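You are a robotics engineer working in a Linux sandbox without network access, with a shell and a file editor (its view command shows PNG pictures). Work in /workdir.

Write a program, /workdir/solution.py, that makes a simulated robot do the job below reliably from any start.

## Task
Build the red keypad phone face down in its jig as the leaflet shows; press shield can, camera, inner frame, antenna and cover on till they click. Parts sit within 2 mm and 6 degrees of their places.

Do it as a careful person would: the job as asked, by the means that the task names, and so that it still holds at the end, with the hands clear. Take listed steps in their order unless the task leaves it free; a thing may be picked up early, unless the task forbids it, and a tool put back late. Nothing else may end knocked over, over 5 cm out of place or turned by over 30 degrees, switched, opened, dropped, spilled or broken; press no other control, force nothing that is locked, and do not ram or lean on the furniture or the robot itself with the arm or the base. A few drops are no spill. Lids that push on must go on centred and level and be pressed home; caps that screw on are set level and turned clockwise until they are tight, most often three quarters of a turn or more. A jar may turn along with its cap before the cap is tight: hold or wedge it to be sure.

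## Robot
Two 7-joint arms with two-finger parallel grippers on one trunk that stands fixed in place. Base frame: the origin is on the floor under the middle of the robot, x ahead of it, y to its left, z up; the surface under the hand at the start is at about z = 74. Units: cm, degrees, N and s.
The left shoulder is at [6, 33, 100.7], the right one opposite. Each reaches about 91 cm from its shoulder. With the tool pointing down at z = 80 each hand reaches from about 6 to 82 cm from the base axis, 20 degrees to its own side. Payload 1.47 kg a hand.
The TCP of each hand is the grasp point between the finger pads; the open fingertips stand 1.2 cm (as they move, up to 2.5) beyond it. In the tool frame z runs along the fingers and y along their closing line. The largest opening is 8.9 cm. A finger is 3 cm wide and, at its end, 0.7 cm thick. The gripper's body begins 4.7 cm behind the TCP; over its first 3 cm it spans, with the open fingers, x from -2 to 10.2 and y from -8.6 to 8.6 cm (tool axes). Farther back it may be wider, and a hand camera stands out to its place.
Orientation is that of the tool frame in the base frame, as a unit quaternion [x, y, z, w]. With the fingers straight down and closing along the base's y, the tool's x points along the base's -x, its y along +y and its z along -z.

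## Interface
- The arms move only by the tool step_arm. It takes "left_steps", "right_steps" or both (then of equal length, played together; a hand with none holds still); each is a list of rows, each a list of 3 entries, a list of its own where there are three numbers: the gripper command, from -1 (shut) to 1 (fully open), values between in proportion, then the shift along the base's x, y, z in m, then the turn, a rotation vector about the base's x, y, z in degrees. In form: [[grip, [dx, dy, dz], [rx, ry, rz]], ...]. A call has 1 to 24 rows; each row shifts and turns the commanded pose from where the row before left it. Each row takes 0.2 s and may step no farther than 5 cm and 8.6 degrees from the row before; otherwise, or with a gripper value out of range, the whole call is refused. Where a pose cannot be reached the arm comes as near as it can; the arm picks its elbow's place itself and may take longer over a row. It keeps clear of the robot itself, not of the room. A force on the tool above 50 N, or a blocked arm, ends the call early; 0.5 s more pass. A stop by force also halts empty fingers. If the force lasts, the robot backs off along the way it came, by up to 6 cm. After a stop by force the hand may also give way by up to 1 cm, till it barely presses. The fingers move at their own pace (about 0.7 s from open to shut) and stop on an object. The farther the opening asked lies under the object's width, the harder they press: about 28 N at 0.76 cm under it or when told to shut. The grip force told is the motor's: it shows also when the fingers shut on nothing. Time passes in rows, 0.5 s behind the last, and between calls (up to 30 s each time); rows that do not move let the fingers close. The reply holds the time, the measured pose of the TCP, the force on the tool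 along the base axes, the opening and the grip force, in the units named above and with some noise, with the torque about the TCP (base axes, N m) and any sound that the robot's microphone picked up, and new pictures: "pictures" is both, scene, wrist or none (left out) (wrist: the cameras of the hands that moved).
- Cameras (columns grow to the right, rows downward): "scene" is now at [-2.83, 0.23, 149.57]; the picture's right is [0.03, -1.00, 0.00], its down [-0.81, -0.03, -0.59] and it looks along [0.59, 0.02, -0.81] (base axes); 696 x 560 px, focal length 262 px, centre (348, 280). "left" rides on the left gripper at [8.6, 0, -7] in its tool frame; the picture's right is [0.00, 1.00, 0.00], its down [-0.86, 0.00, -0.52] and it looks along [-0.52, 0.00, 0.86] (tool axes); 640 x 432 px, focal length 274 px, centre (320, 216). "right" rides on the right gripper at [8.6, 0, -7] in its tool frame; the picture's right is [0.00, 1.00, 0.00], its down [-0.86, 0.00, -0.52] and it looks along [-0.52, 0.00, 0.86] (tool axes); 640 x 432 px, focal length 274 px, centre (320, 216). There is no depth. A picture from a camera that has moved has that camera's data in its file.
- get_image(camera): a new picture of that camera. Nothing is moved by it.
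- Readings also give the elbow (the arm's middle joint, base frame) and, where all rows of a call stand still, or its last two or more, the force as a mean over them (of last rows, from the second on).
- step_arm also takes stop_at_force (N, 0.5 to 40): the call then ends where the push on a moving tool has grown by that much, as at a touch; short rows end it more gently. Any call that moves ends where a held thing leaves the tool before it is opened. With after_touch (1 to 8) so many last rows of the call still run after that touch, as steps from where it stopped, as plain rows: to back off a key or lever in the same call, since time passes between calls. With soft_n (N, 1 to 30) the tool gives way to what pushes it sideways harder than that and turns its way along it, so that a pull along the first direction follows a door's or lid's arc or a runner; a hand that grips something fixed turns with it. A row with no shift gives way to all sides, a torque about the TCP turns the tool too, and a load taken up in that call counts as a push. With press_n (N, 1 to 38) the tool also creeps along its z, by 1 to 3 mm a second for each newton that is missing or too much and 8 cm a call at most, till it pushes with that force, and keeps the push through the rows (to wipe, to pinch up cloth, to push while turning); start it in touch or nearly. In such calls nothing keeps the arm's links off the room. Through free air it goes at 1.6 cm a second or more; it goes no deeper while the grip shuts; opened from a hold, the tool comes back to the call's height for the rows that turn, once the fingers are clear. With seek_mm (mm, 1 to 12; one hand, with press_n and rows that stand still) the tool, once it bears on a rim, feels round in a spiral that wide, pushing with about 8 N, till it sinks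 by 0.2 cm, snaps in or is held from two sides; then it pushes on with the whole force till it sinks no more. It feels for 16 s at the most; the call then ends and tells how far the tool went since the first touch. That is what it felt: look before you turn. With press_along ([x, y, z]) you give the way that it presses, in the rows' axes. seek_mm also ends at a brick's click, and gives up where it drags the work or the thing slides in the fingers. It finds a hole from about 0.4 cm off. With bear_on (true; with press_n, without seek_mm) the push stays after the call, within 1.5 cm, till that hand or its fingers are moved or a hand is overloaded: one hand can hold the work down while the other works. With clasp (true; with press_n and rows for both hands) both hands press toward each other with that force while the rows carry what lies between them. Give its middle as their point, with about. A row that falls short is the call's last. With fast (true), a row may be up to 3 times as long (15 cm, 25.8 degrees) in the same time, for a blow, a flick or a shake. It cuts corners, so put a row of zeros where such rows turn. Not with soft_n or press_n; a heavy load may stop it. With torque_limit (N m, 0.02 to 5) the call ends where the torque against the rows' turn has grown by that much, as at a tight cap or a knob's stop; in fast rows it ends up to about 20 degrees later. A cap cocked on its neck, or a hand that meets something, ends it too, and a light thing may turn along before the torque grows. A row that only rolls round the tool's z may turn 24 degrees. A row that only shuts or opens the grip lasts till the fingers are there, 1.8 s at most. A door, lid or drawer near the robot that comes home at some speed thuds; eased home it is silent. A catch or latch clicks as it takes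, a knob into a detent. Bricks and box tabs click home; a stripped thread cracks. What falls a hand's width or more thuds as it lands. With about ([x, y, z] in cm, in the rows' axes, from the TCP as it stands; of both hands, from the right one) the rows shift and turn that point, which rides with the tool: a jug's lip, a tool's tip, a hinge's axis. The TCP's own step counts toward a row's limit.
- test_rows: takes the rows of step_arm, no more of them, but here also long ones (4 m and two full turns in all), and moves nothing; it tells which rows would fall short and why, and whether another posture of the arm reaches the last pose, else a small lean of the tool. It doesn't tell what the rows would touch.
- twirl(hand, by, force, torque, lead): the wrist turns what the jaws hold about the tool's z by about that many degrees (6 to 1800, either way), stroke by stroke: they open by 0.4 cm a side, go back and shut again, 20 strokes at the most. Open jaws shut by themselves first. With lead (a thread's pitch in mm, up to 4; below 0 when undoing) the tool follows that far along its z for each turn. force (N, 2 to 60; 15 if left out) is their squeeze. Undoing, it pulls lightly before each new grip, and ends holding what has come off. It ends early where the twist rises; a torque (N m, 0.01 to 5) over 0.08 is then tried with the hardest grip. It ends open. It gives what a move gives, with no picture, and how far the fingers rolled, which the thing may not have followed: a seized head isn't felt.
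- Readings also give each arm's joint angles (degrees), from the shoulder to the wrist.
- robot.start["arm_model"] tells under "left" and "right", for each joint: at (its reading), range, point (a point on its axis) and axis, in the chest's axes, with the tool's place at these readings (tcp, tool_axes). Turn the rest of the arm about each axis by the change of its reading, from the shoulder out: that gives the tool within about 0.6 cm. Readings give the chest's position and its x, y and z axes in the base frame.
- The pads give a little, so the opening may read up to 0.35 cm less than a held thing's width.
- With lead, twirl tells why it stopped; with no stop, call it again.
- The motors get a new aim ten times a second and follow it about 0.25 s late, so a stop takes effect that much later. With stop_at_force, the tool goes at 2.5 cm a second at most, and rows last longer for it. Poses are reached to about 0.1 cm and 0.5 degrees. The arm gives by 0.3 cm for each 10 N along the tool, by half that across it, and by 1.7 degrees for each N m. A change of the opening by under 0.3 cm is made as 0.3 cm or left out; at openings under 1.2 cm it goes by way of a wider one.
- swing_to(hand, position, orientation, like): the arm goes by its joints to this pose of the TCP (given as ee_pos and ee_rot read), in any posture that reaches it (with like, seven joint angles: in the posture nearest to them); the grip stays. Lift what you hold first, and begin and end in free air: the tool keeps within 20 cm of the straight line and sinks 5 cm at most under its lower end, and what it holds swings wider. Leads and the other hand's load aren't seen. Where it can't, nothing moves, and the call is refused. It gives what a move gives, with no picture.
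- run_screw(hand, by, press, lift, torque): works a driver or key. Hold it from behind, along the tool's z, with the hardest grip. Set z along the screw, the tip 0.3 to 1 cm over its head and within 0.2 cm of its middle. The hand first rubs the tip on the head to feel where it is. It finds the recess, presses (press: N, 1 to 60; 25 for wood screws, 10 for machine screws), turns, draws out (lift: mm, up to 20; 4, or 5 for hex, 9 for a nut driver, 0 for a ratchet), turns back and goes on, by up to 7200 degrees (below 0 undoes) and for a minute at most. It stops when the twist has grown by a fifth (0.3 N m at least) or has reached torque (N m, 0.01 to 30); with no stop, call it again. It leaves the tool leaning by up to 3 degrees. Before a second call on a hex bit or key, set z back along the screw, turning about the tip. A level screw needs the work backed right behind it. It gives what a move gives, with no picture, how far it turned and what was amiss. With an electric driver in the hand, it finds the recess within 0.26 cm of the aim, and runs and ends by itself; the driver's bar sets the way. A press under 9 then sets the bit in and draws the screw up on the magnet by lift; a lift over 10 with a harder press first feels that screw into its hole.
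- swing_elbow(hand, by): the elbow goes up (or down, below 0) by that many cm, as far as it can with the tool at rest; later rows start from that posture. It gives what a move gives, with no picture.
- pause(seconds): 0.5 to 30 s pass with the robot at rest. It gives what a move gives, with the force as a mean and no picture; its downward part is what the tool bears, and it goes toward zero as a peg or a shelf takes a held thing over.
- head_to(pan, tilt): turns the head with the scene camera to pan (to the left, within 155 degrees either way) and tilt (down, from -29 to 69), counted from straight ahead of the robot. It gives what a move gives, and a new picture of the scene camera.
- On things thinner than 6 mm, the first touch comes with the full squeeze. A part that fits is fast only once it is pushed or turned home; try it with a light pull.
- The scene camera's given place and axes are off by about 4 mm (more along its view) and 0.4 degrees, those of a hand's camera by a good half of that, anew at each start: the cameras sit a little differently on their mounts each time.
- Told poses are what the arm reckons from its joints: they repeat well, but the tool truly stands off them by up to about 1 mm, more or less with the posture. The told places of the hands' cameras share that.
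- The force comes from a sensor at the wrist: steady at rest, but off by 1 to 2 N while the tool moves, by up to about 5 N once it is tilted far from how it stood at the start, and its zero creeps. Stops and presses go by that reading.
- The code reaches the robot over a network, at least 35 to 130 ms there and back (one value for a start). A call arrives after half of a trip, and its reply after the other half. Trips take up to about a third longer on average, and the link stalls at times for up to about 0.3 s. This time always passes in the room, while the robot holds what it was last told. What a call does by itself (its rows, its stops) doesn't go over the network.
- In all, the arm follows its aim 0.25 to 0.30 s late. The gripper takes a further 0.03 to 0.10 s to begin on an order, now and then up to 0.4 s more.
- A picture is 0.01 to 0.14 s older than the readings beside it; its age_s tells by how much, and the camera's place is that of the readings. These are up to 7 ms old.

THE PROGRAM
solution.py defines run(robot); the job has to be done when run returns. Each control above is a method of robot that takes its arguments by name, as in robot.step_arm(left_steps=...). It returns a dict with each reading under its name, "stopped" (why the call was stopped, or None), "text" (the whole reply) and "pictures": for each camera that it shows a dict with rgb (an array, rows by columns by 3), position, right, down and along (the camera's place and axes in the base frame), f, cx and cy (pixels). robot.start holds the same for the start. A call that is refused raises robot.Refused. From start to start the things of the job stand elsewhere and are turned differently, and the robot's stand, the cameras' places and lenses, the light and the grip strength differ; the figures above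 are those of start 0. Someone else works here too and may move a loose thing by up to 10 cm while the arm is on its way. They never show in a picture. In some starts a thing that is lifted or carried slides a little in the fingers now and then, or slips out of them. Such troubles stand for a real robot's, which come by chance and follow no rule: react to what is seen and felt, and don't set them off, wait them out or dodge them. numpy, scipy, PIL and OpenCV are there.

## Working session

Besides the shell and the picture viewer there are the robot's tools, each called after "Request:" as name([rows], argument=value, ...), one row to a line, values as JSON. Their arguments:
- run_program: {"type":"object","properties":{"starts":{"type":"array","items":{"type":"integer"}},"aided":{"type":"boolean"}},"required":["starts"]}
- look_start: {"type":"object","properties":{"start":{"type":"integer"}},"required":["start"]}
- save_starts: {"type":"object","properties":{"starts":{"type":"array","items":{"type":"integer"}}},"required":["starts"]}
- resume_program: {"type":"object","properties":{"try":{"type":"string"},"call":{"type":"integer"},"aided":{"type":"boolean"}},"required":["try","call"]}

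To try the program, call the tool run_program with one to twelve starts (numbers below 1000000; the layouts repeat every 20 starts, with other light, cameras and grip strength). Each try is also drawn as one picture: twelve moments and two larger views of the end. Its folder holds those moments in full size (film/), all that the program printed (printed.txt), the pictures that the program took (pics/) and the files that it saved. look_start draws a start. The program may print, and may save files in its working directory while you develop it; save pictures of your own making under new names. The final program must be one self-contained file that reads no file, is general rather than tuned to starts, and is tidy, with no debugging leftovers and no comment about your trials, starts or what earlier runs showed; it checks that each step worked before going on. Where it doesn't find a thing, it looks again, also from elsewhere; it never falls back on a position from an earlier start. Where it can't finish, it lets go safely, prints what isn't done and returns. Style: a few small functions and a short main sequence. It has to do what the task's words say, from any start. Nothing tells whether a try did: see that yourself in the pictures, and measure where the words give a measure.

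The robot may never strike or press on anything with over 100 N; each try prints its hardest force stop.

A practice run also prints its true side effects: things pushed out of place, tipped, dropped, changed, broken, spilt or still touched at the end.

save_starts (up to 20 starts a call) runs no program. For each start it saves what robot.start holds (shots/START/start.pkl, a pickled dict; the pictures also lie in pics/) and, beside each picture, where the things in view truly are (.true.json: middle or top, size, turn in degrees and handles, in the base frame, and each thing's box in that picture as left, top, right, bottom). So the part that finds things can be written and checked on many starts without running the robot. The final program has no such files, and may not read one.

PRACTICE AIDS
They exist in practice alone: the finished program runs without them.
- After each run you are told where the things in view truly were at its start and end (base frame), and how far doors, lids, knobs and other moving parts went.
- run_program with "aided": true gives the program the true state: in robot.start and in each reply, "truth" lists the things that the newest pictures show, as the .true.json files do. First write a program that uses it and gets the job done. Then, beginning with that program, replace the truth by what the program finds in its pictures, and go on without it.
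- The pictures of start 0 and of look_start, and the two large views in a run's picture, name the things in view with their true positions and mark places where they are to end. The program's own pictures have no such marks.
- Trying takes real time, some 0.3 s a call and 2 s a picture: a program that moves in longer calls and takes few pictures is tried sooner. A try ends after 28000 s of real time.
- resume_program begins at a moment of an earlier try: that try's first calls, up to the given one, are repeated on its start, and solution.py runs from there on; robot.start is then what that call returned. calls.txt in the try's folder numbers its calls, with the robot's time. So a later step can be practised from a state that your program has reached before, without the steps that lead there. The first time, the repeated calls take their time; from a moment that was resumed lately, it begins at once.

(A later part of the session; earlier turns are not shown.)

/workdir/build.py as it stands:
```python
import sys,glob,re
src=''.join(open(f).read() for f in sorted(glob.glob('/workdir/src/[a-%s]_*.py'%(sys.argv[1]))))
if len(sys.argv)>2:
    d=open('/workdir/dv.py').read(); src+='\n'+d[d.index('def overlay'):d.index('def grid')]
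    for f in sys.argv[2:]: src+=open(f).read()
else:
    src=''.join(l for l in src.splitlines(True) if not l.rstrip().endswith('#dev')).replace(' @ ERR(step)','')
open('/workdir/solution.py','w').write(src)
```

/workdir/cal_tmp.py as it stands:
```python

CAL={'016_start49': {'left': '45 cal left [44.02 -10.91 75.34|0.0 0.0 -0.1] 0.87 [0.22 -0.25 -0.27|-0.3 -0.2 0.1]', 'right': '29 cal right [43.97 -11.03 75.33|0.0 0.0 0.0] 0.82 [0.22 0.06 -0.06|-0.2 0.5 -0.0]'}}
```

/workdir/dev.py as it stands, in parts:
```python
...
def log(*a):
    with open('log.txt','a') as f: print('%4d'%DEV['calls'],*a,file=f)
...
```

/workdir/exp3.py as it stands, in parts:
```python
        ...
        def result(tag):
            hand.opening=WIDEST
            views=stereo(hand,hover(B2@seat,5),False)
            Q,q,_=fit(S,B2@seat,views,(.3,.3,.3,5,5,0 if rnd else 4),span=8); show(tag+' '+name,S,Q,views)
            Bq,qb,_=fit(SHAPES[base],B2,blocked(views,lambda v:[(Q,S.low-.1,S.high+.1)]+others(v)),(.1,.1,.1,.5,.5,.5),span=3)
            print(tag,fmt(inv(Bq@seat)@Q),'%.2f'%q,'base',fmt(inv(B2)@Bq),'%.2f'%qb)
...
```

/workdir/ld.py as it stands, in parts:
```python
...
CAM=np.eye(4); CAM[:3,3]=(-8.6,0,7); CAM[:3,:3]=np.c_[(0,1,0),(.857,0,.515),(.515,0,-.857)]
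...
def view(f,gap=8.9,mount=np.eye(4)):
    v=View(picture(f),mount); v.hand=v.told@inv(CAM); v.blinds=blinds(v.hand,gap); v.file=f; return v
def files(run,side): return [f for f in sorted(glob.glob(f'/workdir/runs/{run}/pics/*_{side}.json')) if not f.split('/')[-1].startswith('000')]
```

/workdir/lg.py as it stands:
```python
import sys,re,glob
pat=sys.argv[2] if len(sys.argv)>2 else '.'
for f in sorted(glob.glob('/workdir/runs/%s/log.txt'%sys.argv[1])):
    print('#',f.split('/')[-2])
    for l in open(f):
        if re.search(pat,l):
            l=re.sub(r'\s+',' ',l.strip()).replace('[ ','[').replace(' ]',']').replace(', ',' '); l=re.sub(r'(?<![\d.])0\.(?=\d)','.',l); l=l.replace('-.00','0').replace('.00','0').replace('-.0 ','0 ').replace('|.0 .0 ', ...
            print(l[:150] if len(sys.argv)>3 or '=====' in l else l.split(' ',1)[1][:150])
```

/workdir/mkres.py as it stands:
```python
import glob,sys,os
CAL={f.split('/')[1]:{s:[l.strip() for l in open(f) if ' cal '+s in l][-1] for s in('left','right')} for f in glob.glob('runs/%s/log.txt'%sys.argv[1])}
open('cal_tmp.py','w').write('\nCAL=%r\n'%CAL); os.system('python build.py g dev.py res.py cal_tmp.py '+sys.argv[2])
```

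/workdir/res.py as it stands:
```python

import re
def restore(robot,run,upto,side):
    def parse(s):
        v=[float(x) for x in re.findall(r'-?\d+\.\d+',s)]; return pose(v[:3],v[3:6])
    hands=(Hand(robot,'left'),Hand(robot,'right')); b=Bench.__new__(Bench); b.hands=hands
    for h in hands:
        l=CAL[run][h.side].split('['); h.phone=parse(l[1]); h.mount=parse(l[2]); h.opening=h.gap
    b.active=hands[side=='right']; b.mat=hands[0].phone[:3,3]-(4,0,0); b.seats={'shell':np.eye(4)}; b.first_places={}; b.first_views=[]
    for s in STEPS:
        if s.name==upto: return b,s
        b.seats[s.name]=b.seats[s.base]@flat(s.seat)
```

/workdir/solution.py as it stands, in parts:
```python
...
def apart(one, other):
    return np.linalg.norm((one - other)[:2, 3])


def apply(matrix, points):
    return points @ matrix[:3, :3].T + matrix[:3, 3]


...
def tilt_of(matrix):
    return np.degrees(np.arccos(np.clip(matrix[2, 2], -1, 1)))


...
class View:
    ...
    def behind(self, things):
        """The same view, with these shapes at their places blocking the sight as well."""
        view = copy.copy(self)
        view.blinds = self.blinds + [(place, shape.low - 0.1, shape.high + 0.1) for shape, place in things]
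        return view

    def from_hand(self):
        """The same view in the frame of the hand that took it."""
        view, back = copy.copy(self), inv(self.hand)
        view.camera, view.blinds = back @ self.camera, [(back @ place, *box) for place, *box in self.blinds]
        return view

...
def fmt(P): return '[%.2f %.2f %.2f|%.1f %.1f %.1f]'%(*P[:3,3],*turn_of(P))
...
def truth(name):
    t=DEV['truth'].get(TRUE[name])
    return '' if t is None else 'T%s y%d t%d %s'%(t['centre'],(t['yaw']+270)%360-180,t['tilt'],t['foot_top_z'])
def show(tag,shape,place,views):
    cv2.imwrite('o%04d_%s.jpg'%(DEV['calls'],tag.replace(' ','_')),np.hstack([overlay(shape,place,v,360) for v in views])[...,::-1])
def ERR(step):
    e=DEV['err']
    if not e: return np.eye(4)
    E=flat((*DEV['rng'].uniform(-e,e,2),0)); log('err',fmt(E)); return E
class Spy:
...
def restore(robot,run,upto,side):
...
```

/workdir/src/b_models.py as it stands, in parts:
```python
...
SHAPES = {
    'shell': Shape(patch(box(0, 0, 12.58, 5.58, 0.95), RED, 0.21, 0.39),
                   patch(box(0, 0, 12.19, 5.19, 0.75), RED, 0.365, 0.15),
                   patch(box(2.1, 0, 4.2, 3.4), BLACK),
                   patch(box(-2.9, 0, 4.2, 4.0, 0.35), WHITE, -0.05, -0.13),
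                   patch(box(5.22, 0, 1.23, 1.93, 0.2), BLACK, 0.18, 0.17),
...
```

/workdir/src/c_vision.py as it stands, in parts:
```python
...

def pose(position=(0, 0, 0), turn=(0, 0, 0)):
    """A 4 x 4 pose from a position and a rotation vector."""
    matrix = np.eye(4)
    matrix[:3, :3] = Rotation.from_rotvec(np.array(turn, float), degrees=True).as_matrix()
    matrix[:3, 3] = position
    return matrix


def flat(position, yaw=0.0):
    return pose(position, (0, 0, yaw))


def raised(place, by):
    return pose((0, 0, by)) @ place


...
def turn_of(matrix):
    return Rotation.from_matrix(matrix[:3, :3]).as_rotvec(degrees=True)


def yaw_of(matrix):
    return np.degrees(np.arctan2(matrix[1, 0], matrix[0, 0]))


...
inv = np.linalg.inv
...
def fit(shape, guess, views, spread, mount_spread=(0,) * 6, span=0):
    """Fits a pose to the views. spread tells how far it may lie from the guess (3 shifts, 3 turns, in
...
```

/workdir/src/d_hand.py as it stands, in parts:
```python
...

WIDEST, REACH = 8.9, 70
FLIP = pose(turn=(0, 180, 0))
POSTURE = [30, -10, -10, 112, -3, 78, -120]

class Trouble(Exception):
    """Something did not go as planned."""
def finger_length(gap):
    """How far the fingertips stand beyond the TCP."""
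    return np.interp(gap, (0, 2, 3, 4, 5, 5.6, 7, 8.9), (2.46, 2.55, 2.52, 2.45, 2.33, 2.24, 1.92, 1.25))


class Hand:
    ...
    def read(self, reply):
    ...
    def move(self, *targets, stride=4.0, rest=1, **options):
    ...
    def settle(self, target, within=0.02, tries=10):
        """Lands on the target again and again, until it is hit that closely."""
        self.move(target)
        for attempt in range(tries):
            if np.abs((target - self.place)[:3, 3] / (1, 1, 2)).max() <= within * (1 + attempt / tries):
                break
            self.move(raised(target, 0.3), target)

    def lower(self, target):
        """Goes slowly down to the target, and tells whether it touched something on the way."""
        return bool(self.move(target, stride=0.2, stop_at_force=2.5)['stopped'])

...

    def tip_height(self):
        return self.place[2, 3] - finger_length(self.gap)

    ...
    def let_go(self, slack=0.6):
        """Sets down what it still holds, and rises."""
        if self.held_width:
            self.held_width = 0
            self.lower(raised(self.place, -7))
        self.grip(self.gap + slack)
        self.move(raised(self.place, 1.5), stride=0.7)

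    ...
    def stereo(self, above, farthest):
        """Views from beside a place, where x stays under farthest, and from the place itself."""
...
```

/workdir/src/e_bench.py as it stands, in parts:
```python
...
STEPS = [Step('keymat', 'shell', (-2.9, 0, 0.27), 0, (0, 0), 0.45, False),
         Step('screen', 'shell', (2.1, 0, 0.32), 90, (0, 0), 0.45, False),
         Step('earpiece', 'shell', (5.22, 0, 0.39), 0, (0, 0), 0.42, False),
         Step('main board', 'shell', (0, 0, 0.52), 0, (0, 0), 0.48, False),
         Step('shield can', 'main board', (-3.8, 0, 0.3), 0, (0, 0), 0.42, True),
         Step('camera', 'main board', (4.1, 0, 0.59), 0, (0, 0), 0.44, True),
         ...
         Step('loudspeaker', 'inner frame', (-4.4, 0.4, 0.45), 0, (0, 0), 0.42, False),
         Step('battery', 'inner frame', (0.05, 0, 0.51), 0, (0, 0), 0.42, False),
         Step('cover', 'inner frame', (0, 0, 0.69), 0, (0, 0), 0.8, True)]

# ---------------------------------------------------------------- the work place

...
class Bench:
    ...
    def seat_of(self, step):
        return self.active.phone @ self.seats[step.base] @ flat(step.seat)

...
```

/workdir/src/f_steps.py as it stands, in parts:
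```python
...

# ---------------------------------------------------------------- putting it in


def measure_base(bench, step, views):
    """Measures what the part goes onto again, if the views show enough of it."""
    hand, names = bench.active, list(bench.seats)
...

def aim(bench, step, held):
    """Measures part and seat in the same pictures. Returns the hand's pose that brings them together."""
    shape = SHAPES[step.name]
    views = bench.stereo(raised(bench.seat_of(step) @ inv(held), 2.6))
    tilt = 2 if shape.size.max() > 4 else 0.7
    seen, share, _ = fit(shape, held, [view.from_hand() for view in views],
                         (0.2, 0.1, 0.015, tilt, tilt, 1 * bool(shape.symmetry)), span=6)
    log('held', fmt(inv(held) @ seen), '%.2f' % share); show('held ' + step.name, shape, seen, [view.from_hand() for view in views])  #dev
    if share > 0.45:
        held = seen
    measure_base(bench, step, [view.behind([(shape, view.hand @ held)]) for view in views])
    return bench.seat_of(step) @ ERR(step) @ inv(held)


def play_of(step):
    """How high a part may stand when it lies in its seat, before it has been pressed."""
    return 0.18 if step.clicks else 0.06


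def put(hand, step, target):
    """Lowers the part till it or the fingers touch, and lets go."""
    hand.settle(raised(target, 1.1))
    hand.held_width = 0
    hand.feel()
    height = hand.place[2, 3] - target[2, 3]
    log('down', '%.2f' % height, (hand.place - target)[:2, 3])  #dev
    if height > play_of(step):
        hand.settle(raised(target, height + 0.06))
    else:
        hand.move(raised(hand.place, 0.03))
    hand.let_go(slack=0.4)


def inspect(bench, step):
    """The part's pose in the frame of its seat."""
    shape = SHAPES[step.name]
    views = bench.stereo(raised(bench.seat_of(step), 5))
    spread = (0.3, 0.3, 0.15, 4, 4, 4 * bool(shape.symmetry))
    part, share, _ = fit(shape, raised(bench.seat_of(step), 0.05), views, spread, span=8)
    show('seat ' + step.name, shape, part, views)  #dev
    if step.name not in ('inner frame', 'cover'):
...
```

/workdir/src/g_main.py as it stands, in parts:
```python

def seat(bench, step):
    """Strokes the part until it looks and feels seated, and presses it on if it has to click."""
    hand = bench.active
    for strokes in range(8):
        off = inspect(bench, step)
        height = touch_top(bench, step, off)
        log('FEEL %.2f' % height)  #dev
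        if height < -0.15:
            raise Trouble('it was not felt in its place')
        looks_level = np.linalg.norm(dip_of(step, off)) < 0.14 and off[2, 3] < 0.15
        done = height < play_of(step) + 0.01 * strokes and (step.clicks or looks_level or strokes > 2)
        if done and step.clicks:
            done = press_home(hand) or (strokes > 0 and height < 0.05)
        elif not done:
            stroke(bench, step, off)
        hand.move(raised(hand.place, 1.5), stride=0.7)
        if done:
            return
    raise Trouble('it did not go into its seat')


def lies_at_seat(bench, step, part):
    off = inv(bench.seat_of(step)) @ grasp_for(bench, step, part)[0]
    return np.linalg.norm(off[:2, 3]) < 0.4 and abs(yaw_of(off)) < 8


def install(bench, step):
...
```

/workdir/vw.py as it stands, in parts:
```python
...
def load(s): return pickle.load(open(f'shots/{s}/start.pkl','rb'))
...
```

```bash
cd /workdir && python - <<'E'
import glob,re,collections
T=collections.defaultdict(list)
for f in sorted(glob.glob('runs/01[0-6]*/log.txt')):
    name=None; cur=None
    for l in open(f):
        if '=====' in l: name=' '.join(l.split('=====')[1].split()[:-1]); cur=None
        m=re.search(r'down (-?\d\.\d+) \[(.*)\]',l)
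        if m: cur=[m[1]]
        m=re.search(r'FEEL (-?\d\.\d+)',l)
        if m and cur: T[name].append('%s>%s'%(cur[0].replace('0.','.'),m[1].replace('0.','.'))); cur=None
for k,v in T.items(): print(k,' '.join(v))
E
python lg.py '016_start58' . 1 | sed -n '/= motor/,$p' | cut -c1-150;  python lg.py '016_start40' . 1 | sed -n '/= sim/,/= inner/p' | cut -c1-150
```

```text
keymat .52>-.04 .61>.18 .50>-.02 .56>-.01 .52>.14 .57>.00 .58>.03 .56>-.01 .55>.18 .59>-.01
screen .43>.12 .46>-.01 .39>.17 .43>.24 .58>.00 .37>.00 .43>.19 .42>.02 .38>.01
earpiece .29>.01 .40>.21 .33>.00 .35>.18 .40>.00 .46>-.02 .52>.05 .39>.01 .46>.13
main board .26>-.22 .24>-.23 .31>-.20 .27>-.23 .28>-.02 .26>-.01 .23>.03 .23>-.00 .29>.01
shield can .16>.08 .08>.14 .08>.08 .09>.13 .11>.08 .20>.13 .21>.14 .14>.10 .18>.10
camera .07>.08 .14>.09 .06>.11 .13>.10 .09>.08 .19>.15 .12>.10 .15>.11
sim card .62>-.04 .49>.15 .61>.16 .55>.10 .50>.02 .57>.04 .53>.09 .53>.17
motor .37>.19 .13>-.05 .01>-.03 .26>.27 .08>-.01 .14>.34 .11>.00 .24>.22
inner frame .39>.18 .35>.25 .34>.17 .12>.11 .29>.12 .12>.13 .33>.21
antenna .13>.15 .21>.18 .30>.17 .08>.09 .06>.08 .23>.11 .12>.13
loudspeaker .25>.05 .26>.09 .23>.08 .18>-.03 .28>.02 .22>.01 .21>-.02
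battery .34>.05 .36>.06 .35>.30 .31>.28 .30>.25 .31>.27 .27>.22
cover .14>.14 .15>.12 .09>.17 .15>.14 .16>.17
362 ===== motor 1032
366 found right [49.03 -19.38 75.93|.2] .85
373 gap 1.48 1.5
378 held [.02 -.02 0|-.0] .78
378 base [0 .03 0|.2] .65
389 down .24 [.02 .02]
399 base [0 -.05 0|-.6] .65
399 LOOK [.08 -.13 .04|-2.4 -4.5 -.8] .56
402 FEEL .22
403 STROKE [-.28 .28] .29
408 base [-.03 .03 0|.4] .72
408 LOOK [.01 -.13 .07|-2.5 -2.9 -1.1] .62
411 FEEL .23
412 STROKE [-.09 .29] .27
417 base [0 .01 0|-.0] .78
417 LOOK [.01 -.15 .06|.2 -3.7 -1.2] .54
420 FEEL .23
421 STROKE [-.1 .29] .29
426 base [.03 .01 0|.1] .76
426 LOOK [-.02 -.17 .17|-.5 -3.0 -.7] .55
429 FEEL .24
430 STROKE [-.03 .32] .30
435 base [.04 -.01 0|.1] .80
435 LOOK [.23 -.04 -.18|.3 -3.0 -.2] .43
435 TROUBLE it was not seen in its place
445 found right [480 -2.64 76.59|.2] .46
449 found right [44.09 -5.15 75.74|-.2] .27
449 MOVED [43.98 -5.55 75.60|20.0] [48.87 -2.59 75.60|.0]
453 found right [47.98 -2.46 76.78|.4] .76
457 base [-.02 0 0|-.0] .81
457 LOOK [.16 -.05 -.13|.5 -9.2 -2.7] .41
457 TROUBLE it was not seen in its place
467 found right [48.02 -2.68 76.51|-.4] .47
471 found right [43.94 -5.11 75.80|.2] .28
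471 MOVED [44.08 -5.57 75.60|20.0] [48.83 -2.46 75.60|.0]
475 found right [480 -2.65 76.56|-.2] .55
491 found right [48.01 -2.71 76.52|-1.9] .47
511 found right [480 -2.65 76.54|.6] .49
511 TROUBLE it was not found
521 found right [48.01 -2.66 76.58|172.6] .38
537 found right [480 -2.65 76.53|-.0] .47
557 found right [48.02 -2.71 76.47|1.2] .42
557 TROUBLE it was not found
406 ===== sim card 1115
410 found right [44.43 -25.08 75.40|.2] .95
422 gap 2.48 2.5
427 held [-.06 -.10 0|.1 -.7 -.6] .78
427 base [-.06 -.06 0|.1] .82
435 down .55 [.01 .01]
445 base [.06 .05 0|-.3] .85
445 LOOK [0 -.12 .14|-3.6 -1.5 .5] .97
448 FEEL .10
449 STROKE [-.04 .39] -.01
454 base [-.01 .02 0|.2] .94
454 LOOK [0 .03 .04|.1 -1.2 .0] .95
457 FEEL -.01
458 ===== motor 1267
462 found right [58.95 -24.57 75.93|.0] .92
469 gap 1.48 1.5
474 held [-.12 -.02 0|-.3 -.1 -.5] .89
474 base [.02 0 0|-.0] .70
484 down .26 [.11 .04]
500 base [-.05 -.06 0|.2] .87
500 LOOK [.09 .01 .21|.4 -9.3 1.7] .89
503 FEEL .27
504 STROKE [-.42 -.02] .26
509 base [-.05 .06 0|-.2] .93
509 LOOK [-.01 0 .04|2.0 -1.3 -.8] .91
512 FEEL 0
513 ===== inner frame 1409
```

```bash
cd /workdir && cat > lk.py <<'E'
# loads every inspection (two views + logged LOOK/FEEL) of the given runs
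exec(open('/workdir/ld.py').read())
import re
src=open('/workdir/src/e_bench.py').read(); exec(src[:src.index('# ---------------------------------------------------------------- the work place')])
def parse(s):
    v=[float(x) for x in re.findall(r'-?\d+\.\d+',s)]; return pose(v[:3],v[3:6])
SEATS={'shell':np.eye(4)}
for s in STEPS: SEATS[s.name]=SEATS[s.base]@flat(s.seat)
def inspections(pattern):
    for d in sorted(glob.glob('/workdir/runs/'+pattern)):
        L=open(d+'/log.txt').read().split('\n'); cal={}
        for side in('left','right'):
            l=[x for x in L if ' cal '+side in x][-1].split('['); cal[side]=(parse(l[1]),parse(l[2]))
        looks={}; name=None
        for i,l in enumerate(L):
            if '=====' in l: name=' '.join(l.split('=====')[1].split()[:-1])
            if 'LOOK' in l:
                m=re.search(r'FEEL (\S+)',' '.join(L[i+1:i+3])); looks.setdefault(name,[]).append((l.strip(),float(m[1]) if m else None))
        fs=sorted(f for f in glob.glob(d+'/pics/*.json') if 'scene' not in f and not f.split('/')[-1].startswith('000'))
        fs.sort(key=lambda f:int(f.split('/')[-1].split('_')[0]))
        hands=[]
        for f in fs:
            p=json.load(open(f)); T=pose(p['position']); T[:3,:3]=np.c_[p['right'],p['down'],p['along']]; hands.append(T@inv(CAM))
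        k=0
        for s in STEPS:
            for line,feel in looks.get(s.name,[]):
                for j in range(k,len(fs)):
                    side=fs[j].split('_')[-1][:-5]; o=inv(cal[side][0]@SEATS[s.name])@hands[j]
                    if abs(o[2,3]-5)<.12 and np.abs(o[:2,3]).max()<.35 and abs(yaw_of(o))<3: break
                else: continue
                k=j+1
                yield d.split('/')[-1],s,cal[side][0]@SEATS[s.name],[view(f,8.9,cal[side][1]) for f in fs[j-1:j+1]],line,feel
def f2(P): return ('[%.2f %.2f %.2f|%.0f %.0f %.0f]'%(*P[:3,3],*turn_of(P))).replace('0.','.')
E
cat > t11.py <<'E'
exec(open('/workdir/lk.py').read())
import sys
for run,s,seat,views,line,feel in inspections(sys.argv[1]):
    if len(sys.argv)>2 and not re.search(sys.argv[2],s.name): continue
    shape=SHAPES[s.name]; foot=pose((0,0,shape.low[2]))
    roll,pitch=np.degrees(.22/shape.size[::-1])
    starts=[raised(seat,.03),raised(seat,.25)]+[raised(seat,.11)@foot@pose(turn=t)@inv(foot) for t in((roll,0,0),(-roll,0,0),(0,pitch,0),(0,-pitch,0))]
    t=max(roll,pitch)/4
    rs=[fit(shape,st,views,(.3,.3,.1,max(1,roll/4),max(1,pitch/4),4*bool(shape.symmetry)),span=8)[:2] for st in starts]
    b=int(np.argmax([r[1] for r in rs])); off=inv(seat)@rs[b][0]
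    print(run[-2:],s.name[:7],'F',feel,'old',re.sub(r'(\.\d)(?=[ \]])','',line.split('LOOK')[1]).replace('0.','.'),'| new',b,f2(off),'foot',(off@foot)[:2,3],' '.join('%d'%(100*r[1]) for r in rs))
E
OPENBLAS_NUM_THREADS=1 python t11.py '016*' 'motor|earp|sim|anten|camera' | sed 's/0\././g'
```

```text
40 earpiec F .0 old  [.02 -.01 -.03|0 -3 0] .82 | new 0 [.05 -.00 -.02|0 -3 0] foot [ .075 -.001] 83 82 76 81 82 82
40 antenna F .09 old  [.01 -.04 .18|0 -1 0] .89 | new 0 [.11 .01 .18|0 -1 1] foot [.117 .014] 88 88 88 87 71 88
45 earpiec F -.02 old  [.04 .04 -.07|-0 -0 0] .92 | new 0 [.03 .10 -.07|-0 -1 1] foot [.034 .096] 92 91 90 90 67 89
45 camera F .08 old  [.03 .03 .14|-3 3 -0] .77 | new 5 [.05 .01 .13|-2 -3 -1] foot [ .083 -.004] 79 79 84 82 75 85
45 sim car F .02 old  [-.01 -.03 .06|-0 -0 -1] .97 | new 4 [.04 .07 .06|-0 -0 -1] foot [.039 .072] 96 96 96 95 96 95
45 motor F -.01 old  [.05 .01 .03|1 -1 -0] .96 | new 1 [.09 .11 .04|2 -1 -0] foot [.106 .133] 96 97 79 79 93 94
45 antenna F .08 old  [.01 -.03 .16|-0 -2 0] .91 | new 0 [.05 .11 .15|-0 -3 1] foot [.069 .106] 91 91 90 90 75 90
49 earpiec F .05 old  [.01 .02 .14|0 11 0] .73 | new 3 [.01 .07 .15|-3 12 -2] foot [-.06   .055] 73 73 73 74 74 57
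49 earpiec F .05 old  [.02 .04 -.02|-0 -1 0] .63 | new 5 [.00 .05 -.05|-1 -15 -0] foot [.095 .046] 63 63 63 63 64 69
49 camera F .15 old  [.02 -.00 .12|4 -2 0] .66 | new 0 [.06 -.06 .11|3 -2 1] foot [ .076 -.021] 65 65 62 57 54 61
49 sim car F .04 old  [-.01 -.02 .11|0 -2 0] .96 | new 5 [.07 -.05 .11|1 -3 -0] foot [ .072 -.053] 95 95 95 95 95 96
49 motor F .34 old  [.07 .02 .37|2 -2 -0] .72 | new 1 [.14 .04 .38|2 -2 0] foot [.161 .062] 73 73 63 61 70 71
49 motor F .23 old  [-.01 -.18 .14|2 -3 -0] .58 | new 2 [-.02 -.10 .20|19 -2 -1] foot [.004 .092] 56 58 77 57 52 59
49 motor F .24 old  [.01 -.17 .10|0 -3 -1] .62 | new 2 [.06 -.04 .11|25 -2 0] foot [.081 .214] 59 61 74 45 50 57
49 motor F .06 old  [-.01 -.04 .13|0 -1 -0] .76 | new 0 [.01 .06 .14|0 -2 -0] foot [.027 .06 ] 76 75 64 75 64 71
49 antenna F .11 old  [-.14 -.01 .38|-8 -7 -6] .61 | new 0 [.04 .03 .24|-0 -7 -2] foot [.097 .028] 60 34 58 60 36 48
51 earpiec F .01 old  [.02 -.01 -.02|-0 -0 -0] .85 | new 4 [.04 .02 -.01|-0 1 -0] foot [.039 .017] 85 84 83 84 86 73
51 camera F .1 old  [.01 -.01 .12|3 -1 0] .76 | new 0 [.01 -.02 .12|3 -1 -1] foot [.026 .005] 76 75 66 70 66 70
51 sim car F .09 old  [.05 .02 .12|0 -7 2] .95 | new 0 [.06 .04 .13|0 -7 2] foot [.062 .037] 95 95 95 95 94 95
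51 sim car F .02 old  [-.07 -.02 .09|-0 -0 -0] .94 | new 5 [-.08 -.02 .08|-0 -1 -0] foot [-.075 -.018] 94 94 94 94 94 95
51 motor F .0 old  [.00 -.02 -.02|-1 -2 -0] .93 | new 1 [.02 .01 -.01|-1 -2 -1] foot [ .035 -.001] 81 92 73 81 87 91
51 antenna F .13 old  [.00 -.06 .15|-0 -0 -1] .99 | new 3 [.03 -.03 .18|-2 -1 -2] foot [ .03  -.049] 98 98 97 98 81 98
58 earpiec F .13 old  [-.03 .03 .10|-0 12 -0] .85 | new 4 [-.03 .07 .10|-0 13 -0] foot [-.115  .068] 85 85 83 84 85 68
58 earpiec F .01 old  [.04 .04 -.09|-0 -7 -0] .71 | new 0 [.05 .06 -.09|-0 -6 0] foot [.092 .063] 77 77 75 76 69 70
58 camera F .11 old  [.01 .00 .15|-0 -0 -0] .69 | new 0 [.01 -.04 .14|-0 -0 -1] foot [ .009 -.043] 70 69 59 66 67 69
58 sim car F .17 old  [.09 -.05 .22|0 -9 0] .94 | new 0 [.11 -.02 .22|1 -9 1] foot [ .113 -.016] 95 94 95 94 93 93
58 sim car F .03 old  [-.07 .02 .12|0 -3 0] .95 | new 4 [-.09 .06 .13|0 -2 0] foot [-.086  .062] 93 94 93 90 94 93
58 motor F .22 old  [.08 -.13 .04|-2 -4 -0] .56 | new 2 [.01 -.13 .16|26 -3 -0] foot [.045 .138] 55 56 79 51 54 58
58 motor F .23 old  [.01 -.13 .07|-2 -2 -1] .62 | new 2 [-.07 -.07 .18|26 -3 1] foot [-.037  .198] 59 60 80 49 60 61
58 motor F .23 old  [.01 -.15 .06|0 -3 -1] .54 | new 2 [-.05 -.07 .13|23 -3 -0] foot [-.027  .157] 52 54 78 56 40 54
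58 motor F .24 old  [-.02 -.17 .17|-0 -3 -0] .55 | new 2 [-.05 -.06 .24|23 -2 1] foot [-.025  .166] 55 54 77 50 42 50
58 motor F None old  [.23 -.04 -.18|0 -3 -0] .43 | new 2 [.03 -.08 .23|22 -2 0] foot [.058 .143] 40 57 73 50 42 49
58 motor F None old  [.16 -.05 -.13|0 -9 -2] .41 | new 2 [.03 -.07 .22|21 -3 0] foot [.054 .142] 52 53 72 45 46 52
```

```bash
cd /workdir && cp -r src src_old016 && python - <<'E'
import re
s=open('src/f_steps.py').read()
a=s.index('def aim(bench'); 
s=s[:a]+'''def aim(bench, step, held):
    """Measures part and seat in the same pictures. Returns the hand's pose that brings them together."""
    shape = SHAPES[step.name]
    views = bench.stereo(raised(bench.seat_of(step) @ inv(held), 2.6))
    tilt = 2 if shape.size.max() > 4 else 0.7
    spread = (0.15, 0.15, 0.015, tilt, tilt, 1 * bool(shape.symmetry))
    seen, share, _ = fit(shape, held, [views[-1].from_hand()], spread, span=6)
    log('held', fmt(inv(held) @ seen), '%.2f' % share); show('held ' + step.name, shape, seen, [view.from_hand() for view in views])  #dev
    if share > 0.45:
        held = seen
    measure_base(bench, step, [view.behind([(shape, view.hand @ held)]) for view in views])
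    return bench.seat_of(step) @ ERR(step) @ inv(held)


def play_of(step):
    """How high a part may stand when it lies in its seat, before it has been pressed."""
    return 0.18 if step.clicks else 0.06


def put(hand, step, target):
    """Lowers the part till it or the fingers touch, and lets go."""
    hand.settle(raised(target, 1.1))
    hand.held_width = 0
    hand.feel()
    height = hand.place[2, 3] - target[2, 3]
    log('down', '%.2f' % height, (hand.place - target)[:2, 3])  #dev
    if height > play_of(step):
        hand.settle(raised(target, height + 0.06))
    else:
        hand.move(raised(hand.place, 0.03))
    hand.let_go(slack=0.4)


def inspect(bench, step):
    """The part's pose in the frame of its seat. It may lie level or hang on the seat's rim by any side."""
    shape, seat = SHAPES[step.name], bench.seat_of(step)
    views = bench.stereo(raised(seat, 5))
    pitch, roll = np.degrees(RIM / shape.size)
    starts = [raised(seat, 0.03), raised(seat, RIM)]
    starts += [seat @ pose((0, 0, RIM / 2 + shape.low[2]), turn) @ pose((0, 0, -shape.low[2]))
               for turn in ((roll, 0, 0), (-roll, 0, 0), (0, pitch, 0), (0, -pitch, 0))]
    spread = (0.3, 0.3, 0.12, max(2, roll / 4), max(2, pitch / 4), 4 * bool(shape.symmetry))
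    part, share, _ = max((fit(shape, start, views, spread, span=8) for start in starts),
                         key=lambda result: result[1] - 0.004 * tilt_of(result[0]))
    show('seat ' + step.name, shape, part, views)  #dev
    if step.name not in ('inner frame', 'cover'):
        measure_base(bench, step, [view.behind([(shape, part)]) for view in views])
    log('LOOK', fmt(inv(bench.seat_of(step)) @ part), '%.2f' % share, truth(step.name))  #dev
    if share < 0.45:
        raise Trouble('it was not seen in its place')
    return inv(bench.seat_of(step)) @ part


def touch_top(bench, step, off, spot=(0, 0)):
    """Sets the shut fingertips on the part, and tells how far it stands above its seat there."""
    hand, seat, crest = bench.active, bench.seat_of(step), SHAPES[step.name].crest
    hand.opening = 0
    top = flat(apply(seat @ off, np.r_[spot, crest]) + (0, 0, finger_length(0)))
    hand.move(raised(hand.place, 1), raised(top, 2), raised(top, 0.6), rest=2)
    return hand.feel() - crest - seat[2, 3]


def stroke(bench, step, off, in_vain):
    """Draws the part with the fingertips to its seat and on towards where it dips in.
    After strokes that were in vain it is drawn by its high end, and then also in other directions."""
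    hand, shape = bench.active, SHAPES[step.name]
    rise = off[2, :2] * shape.size
    if in_vain and np.linalg.norm(rise) > 0.1:
        touch_top(bench, step, off, np.maximum(shape.size / 2 + 0.3 - FINGERTIPS, 0) * rise / np.linalg.norm(rise))
    way = -(apply(off, np.array([0, 0, shape.low[2]]))[:2] + 0.5 * rise)
    way = flat((0, 0, 0), (0, 0, 90, -90, 180)[in_vain % 5])[:3, :2] @ way * (1 + 0.25 / np.linalg.norm(way))
    hand.move(pose(way) @ hand.place @ flat((0, 0, 0), -yaw_of(off)), stride=0.05, rest=2, press_n=4)
    log('STROKE', in_vain, way[:2], '%.2f' % (hand.tip_height() - shape.crest - bench.seat_of(step)[2, 3]))  #dev


def press_home(hand):
    """Presses straight down, harder and harder, and tells whether the part was heard to click and to stay."""
    heard = ''
    for force in (10, 20, 28, 35):
        if 'snap' not in heard:
            heard += hand.press(force)
            log('press', force, '%.2f' % hand.tip_height())  #dev
    heard += hand.press(4)
    return heard.rfind('snap') > heard.rfind('pop')
'''
s=s.replace('''# ---------------------------------------------------------------- putting it in

''','''# ---------------------------------------------------------------- putting it in

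RIM = 0.22    # the height of the ribs round a seat

''')
open('src/f_steps.py','w').write(s)

s=open('src/d_hand.py').read()
s=s.replace('''WIDEST, REACH = 8.9, 70
''','''WIDEST, REACH = 8.9, 70
FINGERTIPS = np.array([1.5, 0.7])    # half the size of the shut fingers' end
''')
s=s.replace('''    def tip_height(self):''','''    def press(self, force):
        """Pushes down while it gives way sideways, and tells what was heard."""
        text = self.move(self.place, rest=7, press_n=force, soft_n=1)['text']
        return ' '.join(line for line in text.splitlines() if line.startswith('heard'))

    def tip_height(self):''')
open('src/d_hand.py','w').write(s)

s=open('src/g_main.py').read()
a=s.index('def seat(bench'); b=s.index('def lies_at_seat')
s=s[:a]+'''def seat(bench, step):
    """Strokes the part until it looks and feels seated, and presses it on if it has to click."""
    hand, before, in_vain = bench.active, None, 0
    for strokes in range(10):
        off = inspect(bench, step)
        height = touch_top(bench, step, off)
        log('FEEL %.2f' % height)  #dev
        if height < -0.15:
            raise Trouble('it was not felt in its place')
        done = height < play_of(step) + min(0.01 * strokes, 0.02) and apart(off, np.eye(4)) < 0.25
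        if done and step.clicks:
            done = press_home(hand) or (strokes > 0 and height < 0.05)
            height = hand.tip_height() - SHAPES[step.name].crest - bench.seat_of(step)[2, 3]
            log('after %.2f' % height)  #dev
        if not done:
            in_vain = in_vain + 1 if before is not None and apart(off, before) < 0.12 else 0
            stroke(bench, step, off, in_vain)
        hand.move(raised(hand.place, 1.5), stride=0.7)
        if done:
            hand.phone = raised(hand.phone, np.clip(height / 2, -0.015, 0.015))
            return
        before = off
    raise Trouble('it did not go into its seat')


'''+s[b:]
open('src/g_main.py','w').write(s)
s=open('src/e_bench.py').read()
s=s.replace("(0.05, 0, 0.51)","(-0.02, 0, 0.52)")
open('src/e_bench.py','w').write(s)
E
cat > exp11.py <<'E'

def run(robot):
    robot=Spy(robot); bench,step=restore(robot,RUN,NAME,SIDE)
    seat(bench,step)
E
mk(){ (echo; echo "RUN,NAME,SIDE='$1','$2','$3'"; cat exp11.py) > exp_tmp.py; python mkres.py "$1" exp_tmp.py; }; mk 016_start58 motor right; python -c "import ast;ast.parse(open('solution.py').read())"
```

```text
(no output)
```

Request:
resume_program(try="016_start58", call=399, aided=true)

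```text
start 58: the program crashed; ended at 758 s after 114 calls; force stops 0; side effects: none; picture: runs/027_start58/film.png
truly, at the start (base frame, cm): gold earpiece middle [42.0, -19.5, 75.5], turned -90.0 degrees; small screen middle [31.0, 17.5, 75.5], turned -90.0 degrees; white keymat middle [33.0, -11.5, 75.5], turned -90.0 degrees; green main board middle [44.5, 17.5, 75.5], turned -90.0 degrees; blue vibration motor middle [49.0, -19.5, 75.6], turned -90.0 degrees; yellow sim card middle [34.5, -20.0, 75.3], turned -90.0 degrees; round loudspeaker middle [42.0, -11.5, 75.5], turned -90.0 degrees; white battery pack middle [31.0, 9.0, 75.5], turned -90.0 degrees; shield can middle [49.0, -11.5, 75.2], turned -90.0 degrees; square camera middle [39.7, -15.6, 75.0], turned -101.0 degrees; grey inner frame middle [44.5, 9.0, 75.0], turned -90.0 degrees; orange antenna middle [49.0, -27.0, 75.5], turned -90.0 degrees; red battery cover middle [41.8, 30.1, 75.4], turned -72.0 degrees; red face shell middle [44.0, -1.0, 75.9], turned -90.0 degrees; keypad phone leaflet middle [70.5, 4.0, 87.3], turned -95.0 degrees; blue job board middle [40.0, -1.0, 75.9], turned -90.0 degrees
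truly, at the end (base frame, cm): gold earpiece middle [49.2, -0.9, 75.6], turned -90.0 degrees; small screen middle [46.2, -0.9, 75.6], turned -90.0 degrees; white keymat middle [41.1, -0.9, 75.5], turned -90.0 degrees; green main board middle [44.0, -0.9, 76.0], turned -90.0 degrees; blue vibration motor middle [47.9, -2.3, 76.5], turned -89.0 degrees; yellow sim card middle [44.8, -0.9, 76.0], turned -90.0 degrees; round loudspeaker middle [42.0, -11.5, 75.5], turned -90.0 degrees; white battery pack middle [31.0, 9.0, 75.5], turned -90.0 degrees; shield can middle [40.2, -0.9, 76.1], turned -90.0 degrees; square camera middle [48.1, -0.9, 76.4], turned -90.0 degrees; grey inner frame middle [44.5, 9.0, 75.0], turned -90.0 degrees; orange antenna middle [49.0, -27.0, 75.5], turned -90.0 degrees; red battery cover middle [41.8, 30.1, 75.4], turned -72.0 degrees; red face shell middle [44.0, -0.9, 75.9], turned -90.0 degrees; blue job board middle [40.0, -1.0, 75.9], turned -90.0 degrees; keypad phone leaflet middle [70.5, 4.0, 87.3], turned -95.0 degrees
Traceback (most recent call last):
  File "solution.py", line 1087, in run
    seat(bench,step)
    ~~~~^^^^^^^^^^^^
  File "solution.py", line 980, in seat
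    raise Trouble('it did not go into its seat')
<run_path>.Trouble: it did not go into its seat
```

```bash
cd /workdir; python lg.py '027*' . 1 | cut -c1-250
```

```text
# 027_start58
4 base [0 .03 0|-.4] .73
4 LOOK [.02 -.12 .15|26.0 -2.9 .6] .75 T[47.9 -2.7 76.4] y0 t26 [75.9 76.8]
7 FEEL .23
8 STROKE 0 [-.16 -.54] .10
13 base [.06 0 0|.4] .78
13 LOOK [0 -.14 .21|25.9 -2.7 -.3] .81 T[48.0 -2.6 76.4] y0 t26 [75.9 76.8]
16 FEEL .20
20 STROKE 1 [-.11 -.52] .12
25 base [-.02 -.02 0|-.1] .62
25 LOOK [.05 -.15 .13|-.7 -2.2 -.3] .63 T[48.0 -2.7 76.4] y0 t25 [75.9 76.8]
28 FEEL .21
29 STROKE 2 [-.38 -.24] .19
34 base [-.04 .01 0|.0] .74
34 LOOK [-.02 -.15 .22|24.5 -3.0 -.2] .81 T[47.9 -2.7 76.4] y0 t25 [75.9 76.8]
37 FEEL .22
41 STROKE 3 [-.49 .09] .23
46 base [-.02 .04 0|.1] .68
46 LOOK [-.05 -.17 .20|21.7 -2.6 -.3] .79 T[47.9 -2.7 76.4] y0 t23 [75.9 76.8]
49 FEEL .22
53 STROKE 4 [.02 .43] .28
58 base [.06 .02 0|.0] .78
58 LOOK [-.03 -.11 .18|27.3 -2.3 -.0] .73 T[47.9 -2.6 76.4] y0 t27 [75.9 76.8]
61 FEEL .26
65 STROKE 5 [-.04 -.57] .07
70 base [.01 -.02 0|-.0] .79
70 LOOK [.02 -.10 .16|26.5 -2.8 .3] .73 T[48.0 -2.6 76.4] y0 t26 [75.9 76.8]
73 FEEL .24
77 STROKE 6 [-.14 -.56] .10
82 base [.01 0 0|-.0] .75
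82 LOOK [.02 -.12 .21|25.6 -2.7 .1] .74 T[48.0 -2.6 76.4] y0 t26 [75.9 76.8]
85 FEEL .25
89 STROKE 7 [.53 -.14] .26
94 base [0 0 0|.1] .79
94 LOOK [.01 -.14 .21|25.6 -2.5 -.3] .75 T[48.0 -2.6 76.4] y0 t25 [75.9 76.8]
97 FEEL .23
101 STROKE 8 [-.52 .12] .23
106 base [-.07 .02 0|-.0] .67
106 LOOK [-.06 -.16 .19|22.4 -3.0 -.4] .76 T[47.9 -2.6 76.4] y0 t23 [75.9 76.8]
109 FEEL .24
113 STROKE 9 [.01 .45] .31
```

```bash
cd /workdir && cat > exp12.py <<'E'

def run(robot):
    robot=Spy(robot); bench,step=restore(robot,'016_start58','motor','right'); hand=bench.active; hand.opening=.7
    T=raised(hand.place,-2.6)
    for e in ((0,0),(0,-.07),(0,.07),(.07,0),(-.07,0),(0,-.14),(-.07,-.07),(.07,-.07)):
        t=pose((*e,0))@T; hand.settle(raised(t,.7)); hand.lower(raised(t,-.5)); a=(hand.place-T)[:3,3]
        hand.move(hand.place,rest=3,press_n=4); log('HOP',e,a,(hand.place-T)[:3,3]); hand.move(raised(hand.place,1))
    for e in ((0,.12),(.12,0),(-.1,.1),(-.1,-.2)):
        t=pose((*e,0))@T; hand.settle(raised(t,.7)); hand.feel(); a=(hand.place-T)[:3,3]
        r=hand.move(hand.place,rest=3,press_n=8,seek_mm=3); log('SEEK',e,a,(hand.place-T)[:3,3],r['right_force'],r['text'][:300].replace('\n',' / ')); hand.move(raised(hand.place,1.6),stride=.5,pictures='wrist'); log(truth('motor'))
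E
python mkres.py 016_start58 exp12.py
```

```text
(no output)
```

Request:
resume_program(try="016_start58", call=378, aided=true)

```text
start 58: the program ran to its end; ended at 702 s after 91 calls; force stops 0; side effects: kp motor is still touched; picture: runs/028_start58/film.png
truly, at the start (base frame, cm): gold earpiece middle [42.0, -19.5, 75.5], turned -90.0 degrees; small screen middle [31.0, 17.5, 75.5], turned -90.0 degrees; white keymat middle [33.0, -11.5, 75.5], turned -90.0 degrees; green main board middle [44.5, 17.5, 75.5], turned -90.0 degrees; blue vibration motor middle [49.0, -19.5, 75.6], turned -90.0 degrees; yellow sim card middle [34.5, -20.0, 75.3], turned -90.0 degrees; round loudspeaker middle [42.0, -11.5, 75.5], turned -90.0 degrees; white battery pack middle [31.0, 9.0, 75.5], turned -90.0 degrees; shield can middle [49.0, -11.5, 75.2], turned -90.0 degrees; square camera middle [39.7, -15.6, 75.0], turned -101.0 degrees; grey inner frame middle [44.5, 9.0, 75.0], turned -90.0 degrees; orange antenna middle [49.0, -27.0, 75.5], turned -90.0 degrees; red battery cover middle [41.8, 30.1, 75.4], turned -72.0 degrees; red face shell middle [44.0, -1.0, 75.9], turned -90.0 degrees; keypad phone leaflet middle [70.5, 4.0, 87.3], turned -95.0 degrees; blue job board middle [40.0, -1.0, 75.9], turned -90.0 degrees
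truly, at the end (base frame, cm): gold earpiece middle [49.3, -0.9, 75.6], turned -90.0 degrees; small screen middle [46.2, -0.9, 75.6], turned -90.0 degrees; white keymat middle [41.2, -0.9, 75.5], turned -90.0 degrees; green main board middle [44.1, -0.9, 76.0], turned -90.0 degrees; blue vibration motor middle [48.0, -2.5, 78.0], turned -90.0 degrees; yellow sim card middle [44.9, -0.9, 76.0], turned -90.0 degrees; round loudspeaker middle [42.0, -11.5, 75.5], turned -90.0 degrees; white battery pack middle [31.0, 9.0, 75.5], turned -90.0 degrees; shield can middle [40.3, -0.9, 76.1], turned -90.0 degrees; square camera middle [48.2, -0.9, 76.4], turned -90.0 degrees; grey inner frame middle [44.5, 9.0, 75.0], turned -90.0 degrees; orange antenna middle [49.0, -27.0, 75.5], turned -90.0 degrees; red battery cover middle [41.8, 30.1, 75.4], turned -72.0 degrees; red face shell middle [44.0, -0.9, 75.9], turned -90.0 degrees; blue job board middle [40.0, -0.9, 75.9], turned -90.0 degrees; keypad phone leaflet middle [70.5, 4.0, 87.3], turned -95.0 degrees
```

```bash
cd /workdir; python lg.py '028*' . 1 | cut -c1-420
```

```text
# 028_start58
7 HOP (0 0) [-.05 .03 .2] [.04 .01 .09]
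14 HOP (0 -.07) [-.01 -.06 .24] [.02 -.04 .21]
21 HOP (0 .07) [.04 .11 .26] [.09 .15 .24]
26 HOP (.07 0) [.09 .04 .26] [.13 .07 .23]
32 HOP (-.07 0) [-.09 .03 .26] [-.09 .02 .25]
46 HOP (0 -.14) [.01 -.11 .23] [.03 -.09 .22]
55 HOP (-.07 -.07) [-.08 -.04 .26] [-.01 -.03 .1]
66 HOP (.07 -.07) [.09 -.1 .25] [.13 -.08 .24]
71 STOPPED stopped in row 4 (right hand): it sank and bears again or is held from two sides; the commanded pose is now the measured one
71 SEEK (0 .12) [.01 .15 .24] [-.27 -.12 .09] [1.0 .3 1.2] clock: 647.2 / left_ee_pos: [42.08 47.94 99.99] / left_ee_rot: [-.498 .867 02 .0] / left_fo
72 T[47.7 -2.7 77.9] y-1 t2 [77.6 78.3]
78 STOPPED stopped in row 4 (right hand): it sank and bears again or is held from two sides; the commanded pose is now the measured one
78 SEEK (.12 0) [.14 0. .22] [0. -.19 .11] [.5 1.2 1.0] clock: 666.4 / left_ee_pos: [42.1 47.92 99.99] / left_ee_rot: [-.498 .867 02 .0] / left_force:
79 T[48.0 -2.8 78.0] y0 t3 [77.6 78.4]
84 STOPPED stopped in row 4 (right hand): it sank and bears again or is held from two sides; the commanded pose is now the measured one
84 SEEK (-.1 .1) [-.05 .13 .45] [.09 -.16 .11] [-.1 .8 1.1] clock: 685.3 / left_ee_pos: [42.09 47.93 99.99] / left_ee_rot: [-.498 .867 02 .0] / left_f
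85 T[48.1 -2.8 78.0] y1 t2 [77.7 78.3]
90 STOPPED stopped in row 4 (right hand): it sank and bears again or is held from two sides; the commanded pose is now the measured one
90 SEEK (-.1 -.2) [-.02 -.16 .17] [.05 .1 .1] [-.5 -.8 2.0] clock: 700.1 / left_ee_pos: [42.09 47.94 99.99] / left_ee_rot: [-.498 .867 02 .0] / left_f
91 T[48.0 -2.5 78.0] y0 t0 [77.7 78.3]
```

```bash
cd /workdir && python - <<'E'
s=open('src/f_steps.py').read()
a=s.index('def play_of'); b=s.index('def inspect')
s=s[:a]+'''def put(hand, step, target):
    """Lowers the part till it or the fingers touch, and lets go.
    The narrow motor would topple off its socket's rim, so it is felt in while it is held."""
    hand.settle(raised(target, 1.1))
    hand.held_width = 0
    hand.feel()
    height = hand.place[2, 3] - target[2, 3]
    log('down', '%.2f' % height, (hand.place - target)[:2, 3])  #dev
    if step.name == 'motor' and height > 0.13:
        hand.move(hand.place, rest=3, press_n=8, seek_mm=3)
        log('SEEK', (hand.place - target)[:3, 3])  #dev
    elif height > 0.18:
        hand.settle(raised(target, height + 0.06))
    else:
        hand.move(raised(hand.place, 0.03))
    hand.let_go(slack=0.4)


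'''+s[b:]
open('src/f_steps.py','w').write(s)
s=open('src/g_main.py').read()
s=s.replace('''        done = height < play_of(step) + min(0.01 * strokes, 0.02) and apart(off, np.eye(4)) < 0.25
''','''        play = (0.18 if step.clicks else 0.06) + min(0.01 * strokes, 0.02)
        done = height < play and apart(off, np.eye(4)) < 0.25
''')
open('src/g_main.py','w').write(s)
E
grep -n play_of src/*.py; python build.py g dev.py && python -m pyflakes solution.py 2>/dev/null | head; python -c "import ast;ast.parse(open('solution.py').read())"
```

```text
(no output)
```

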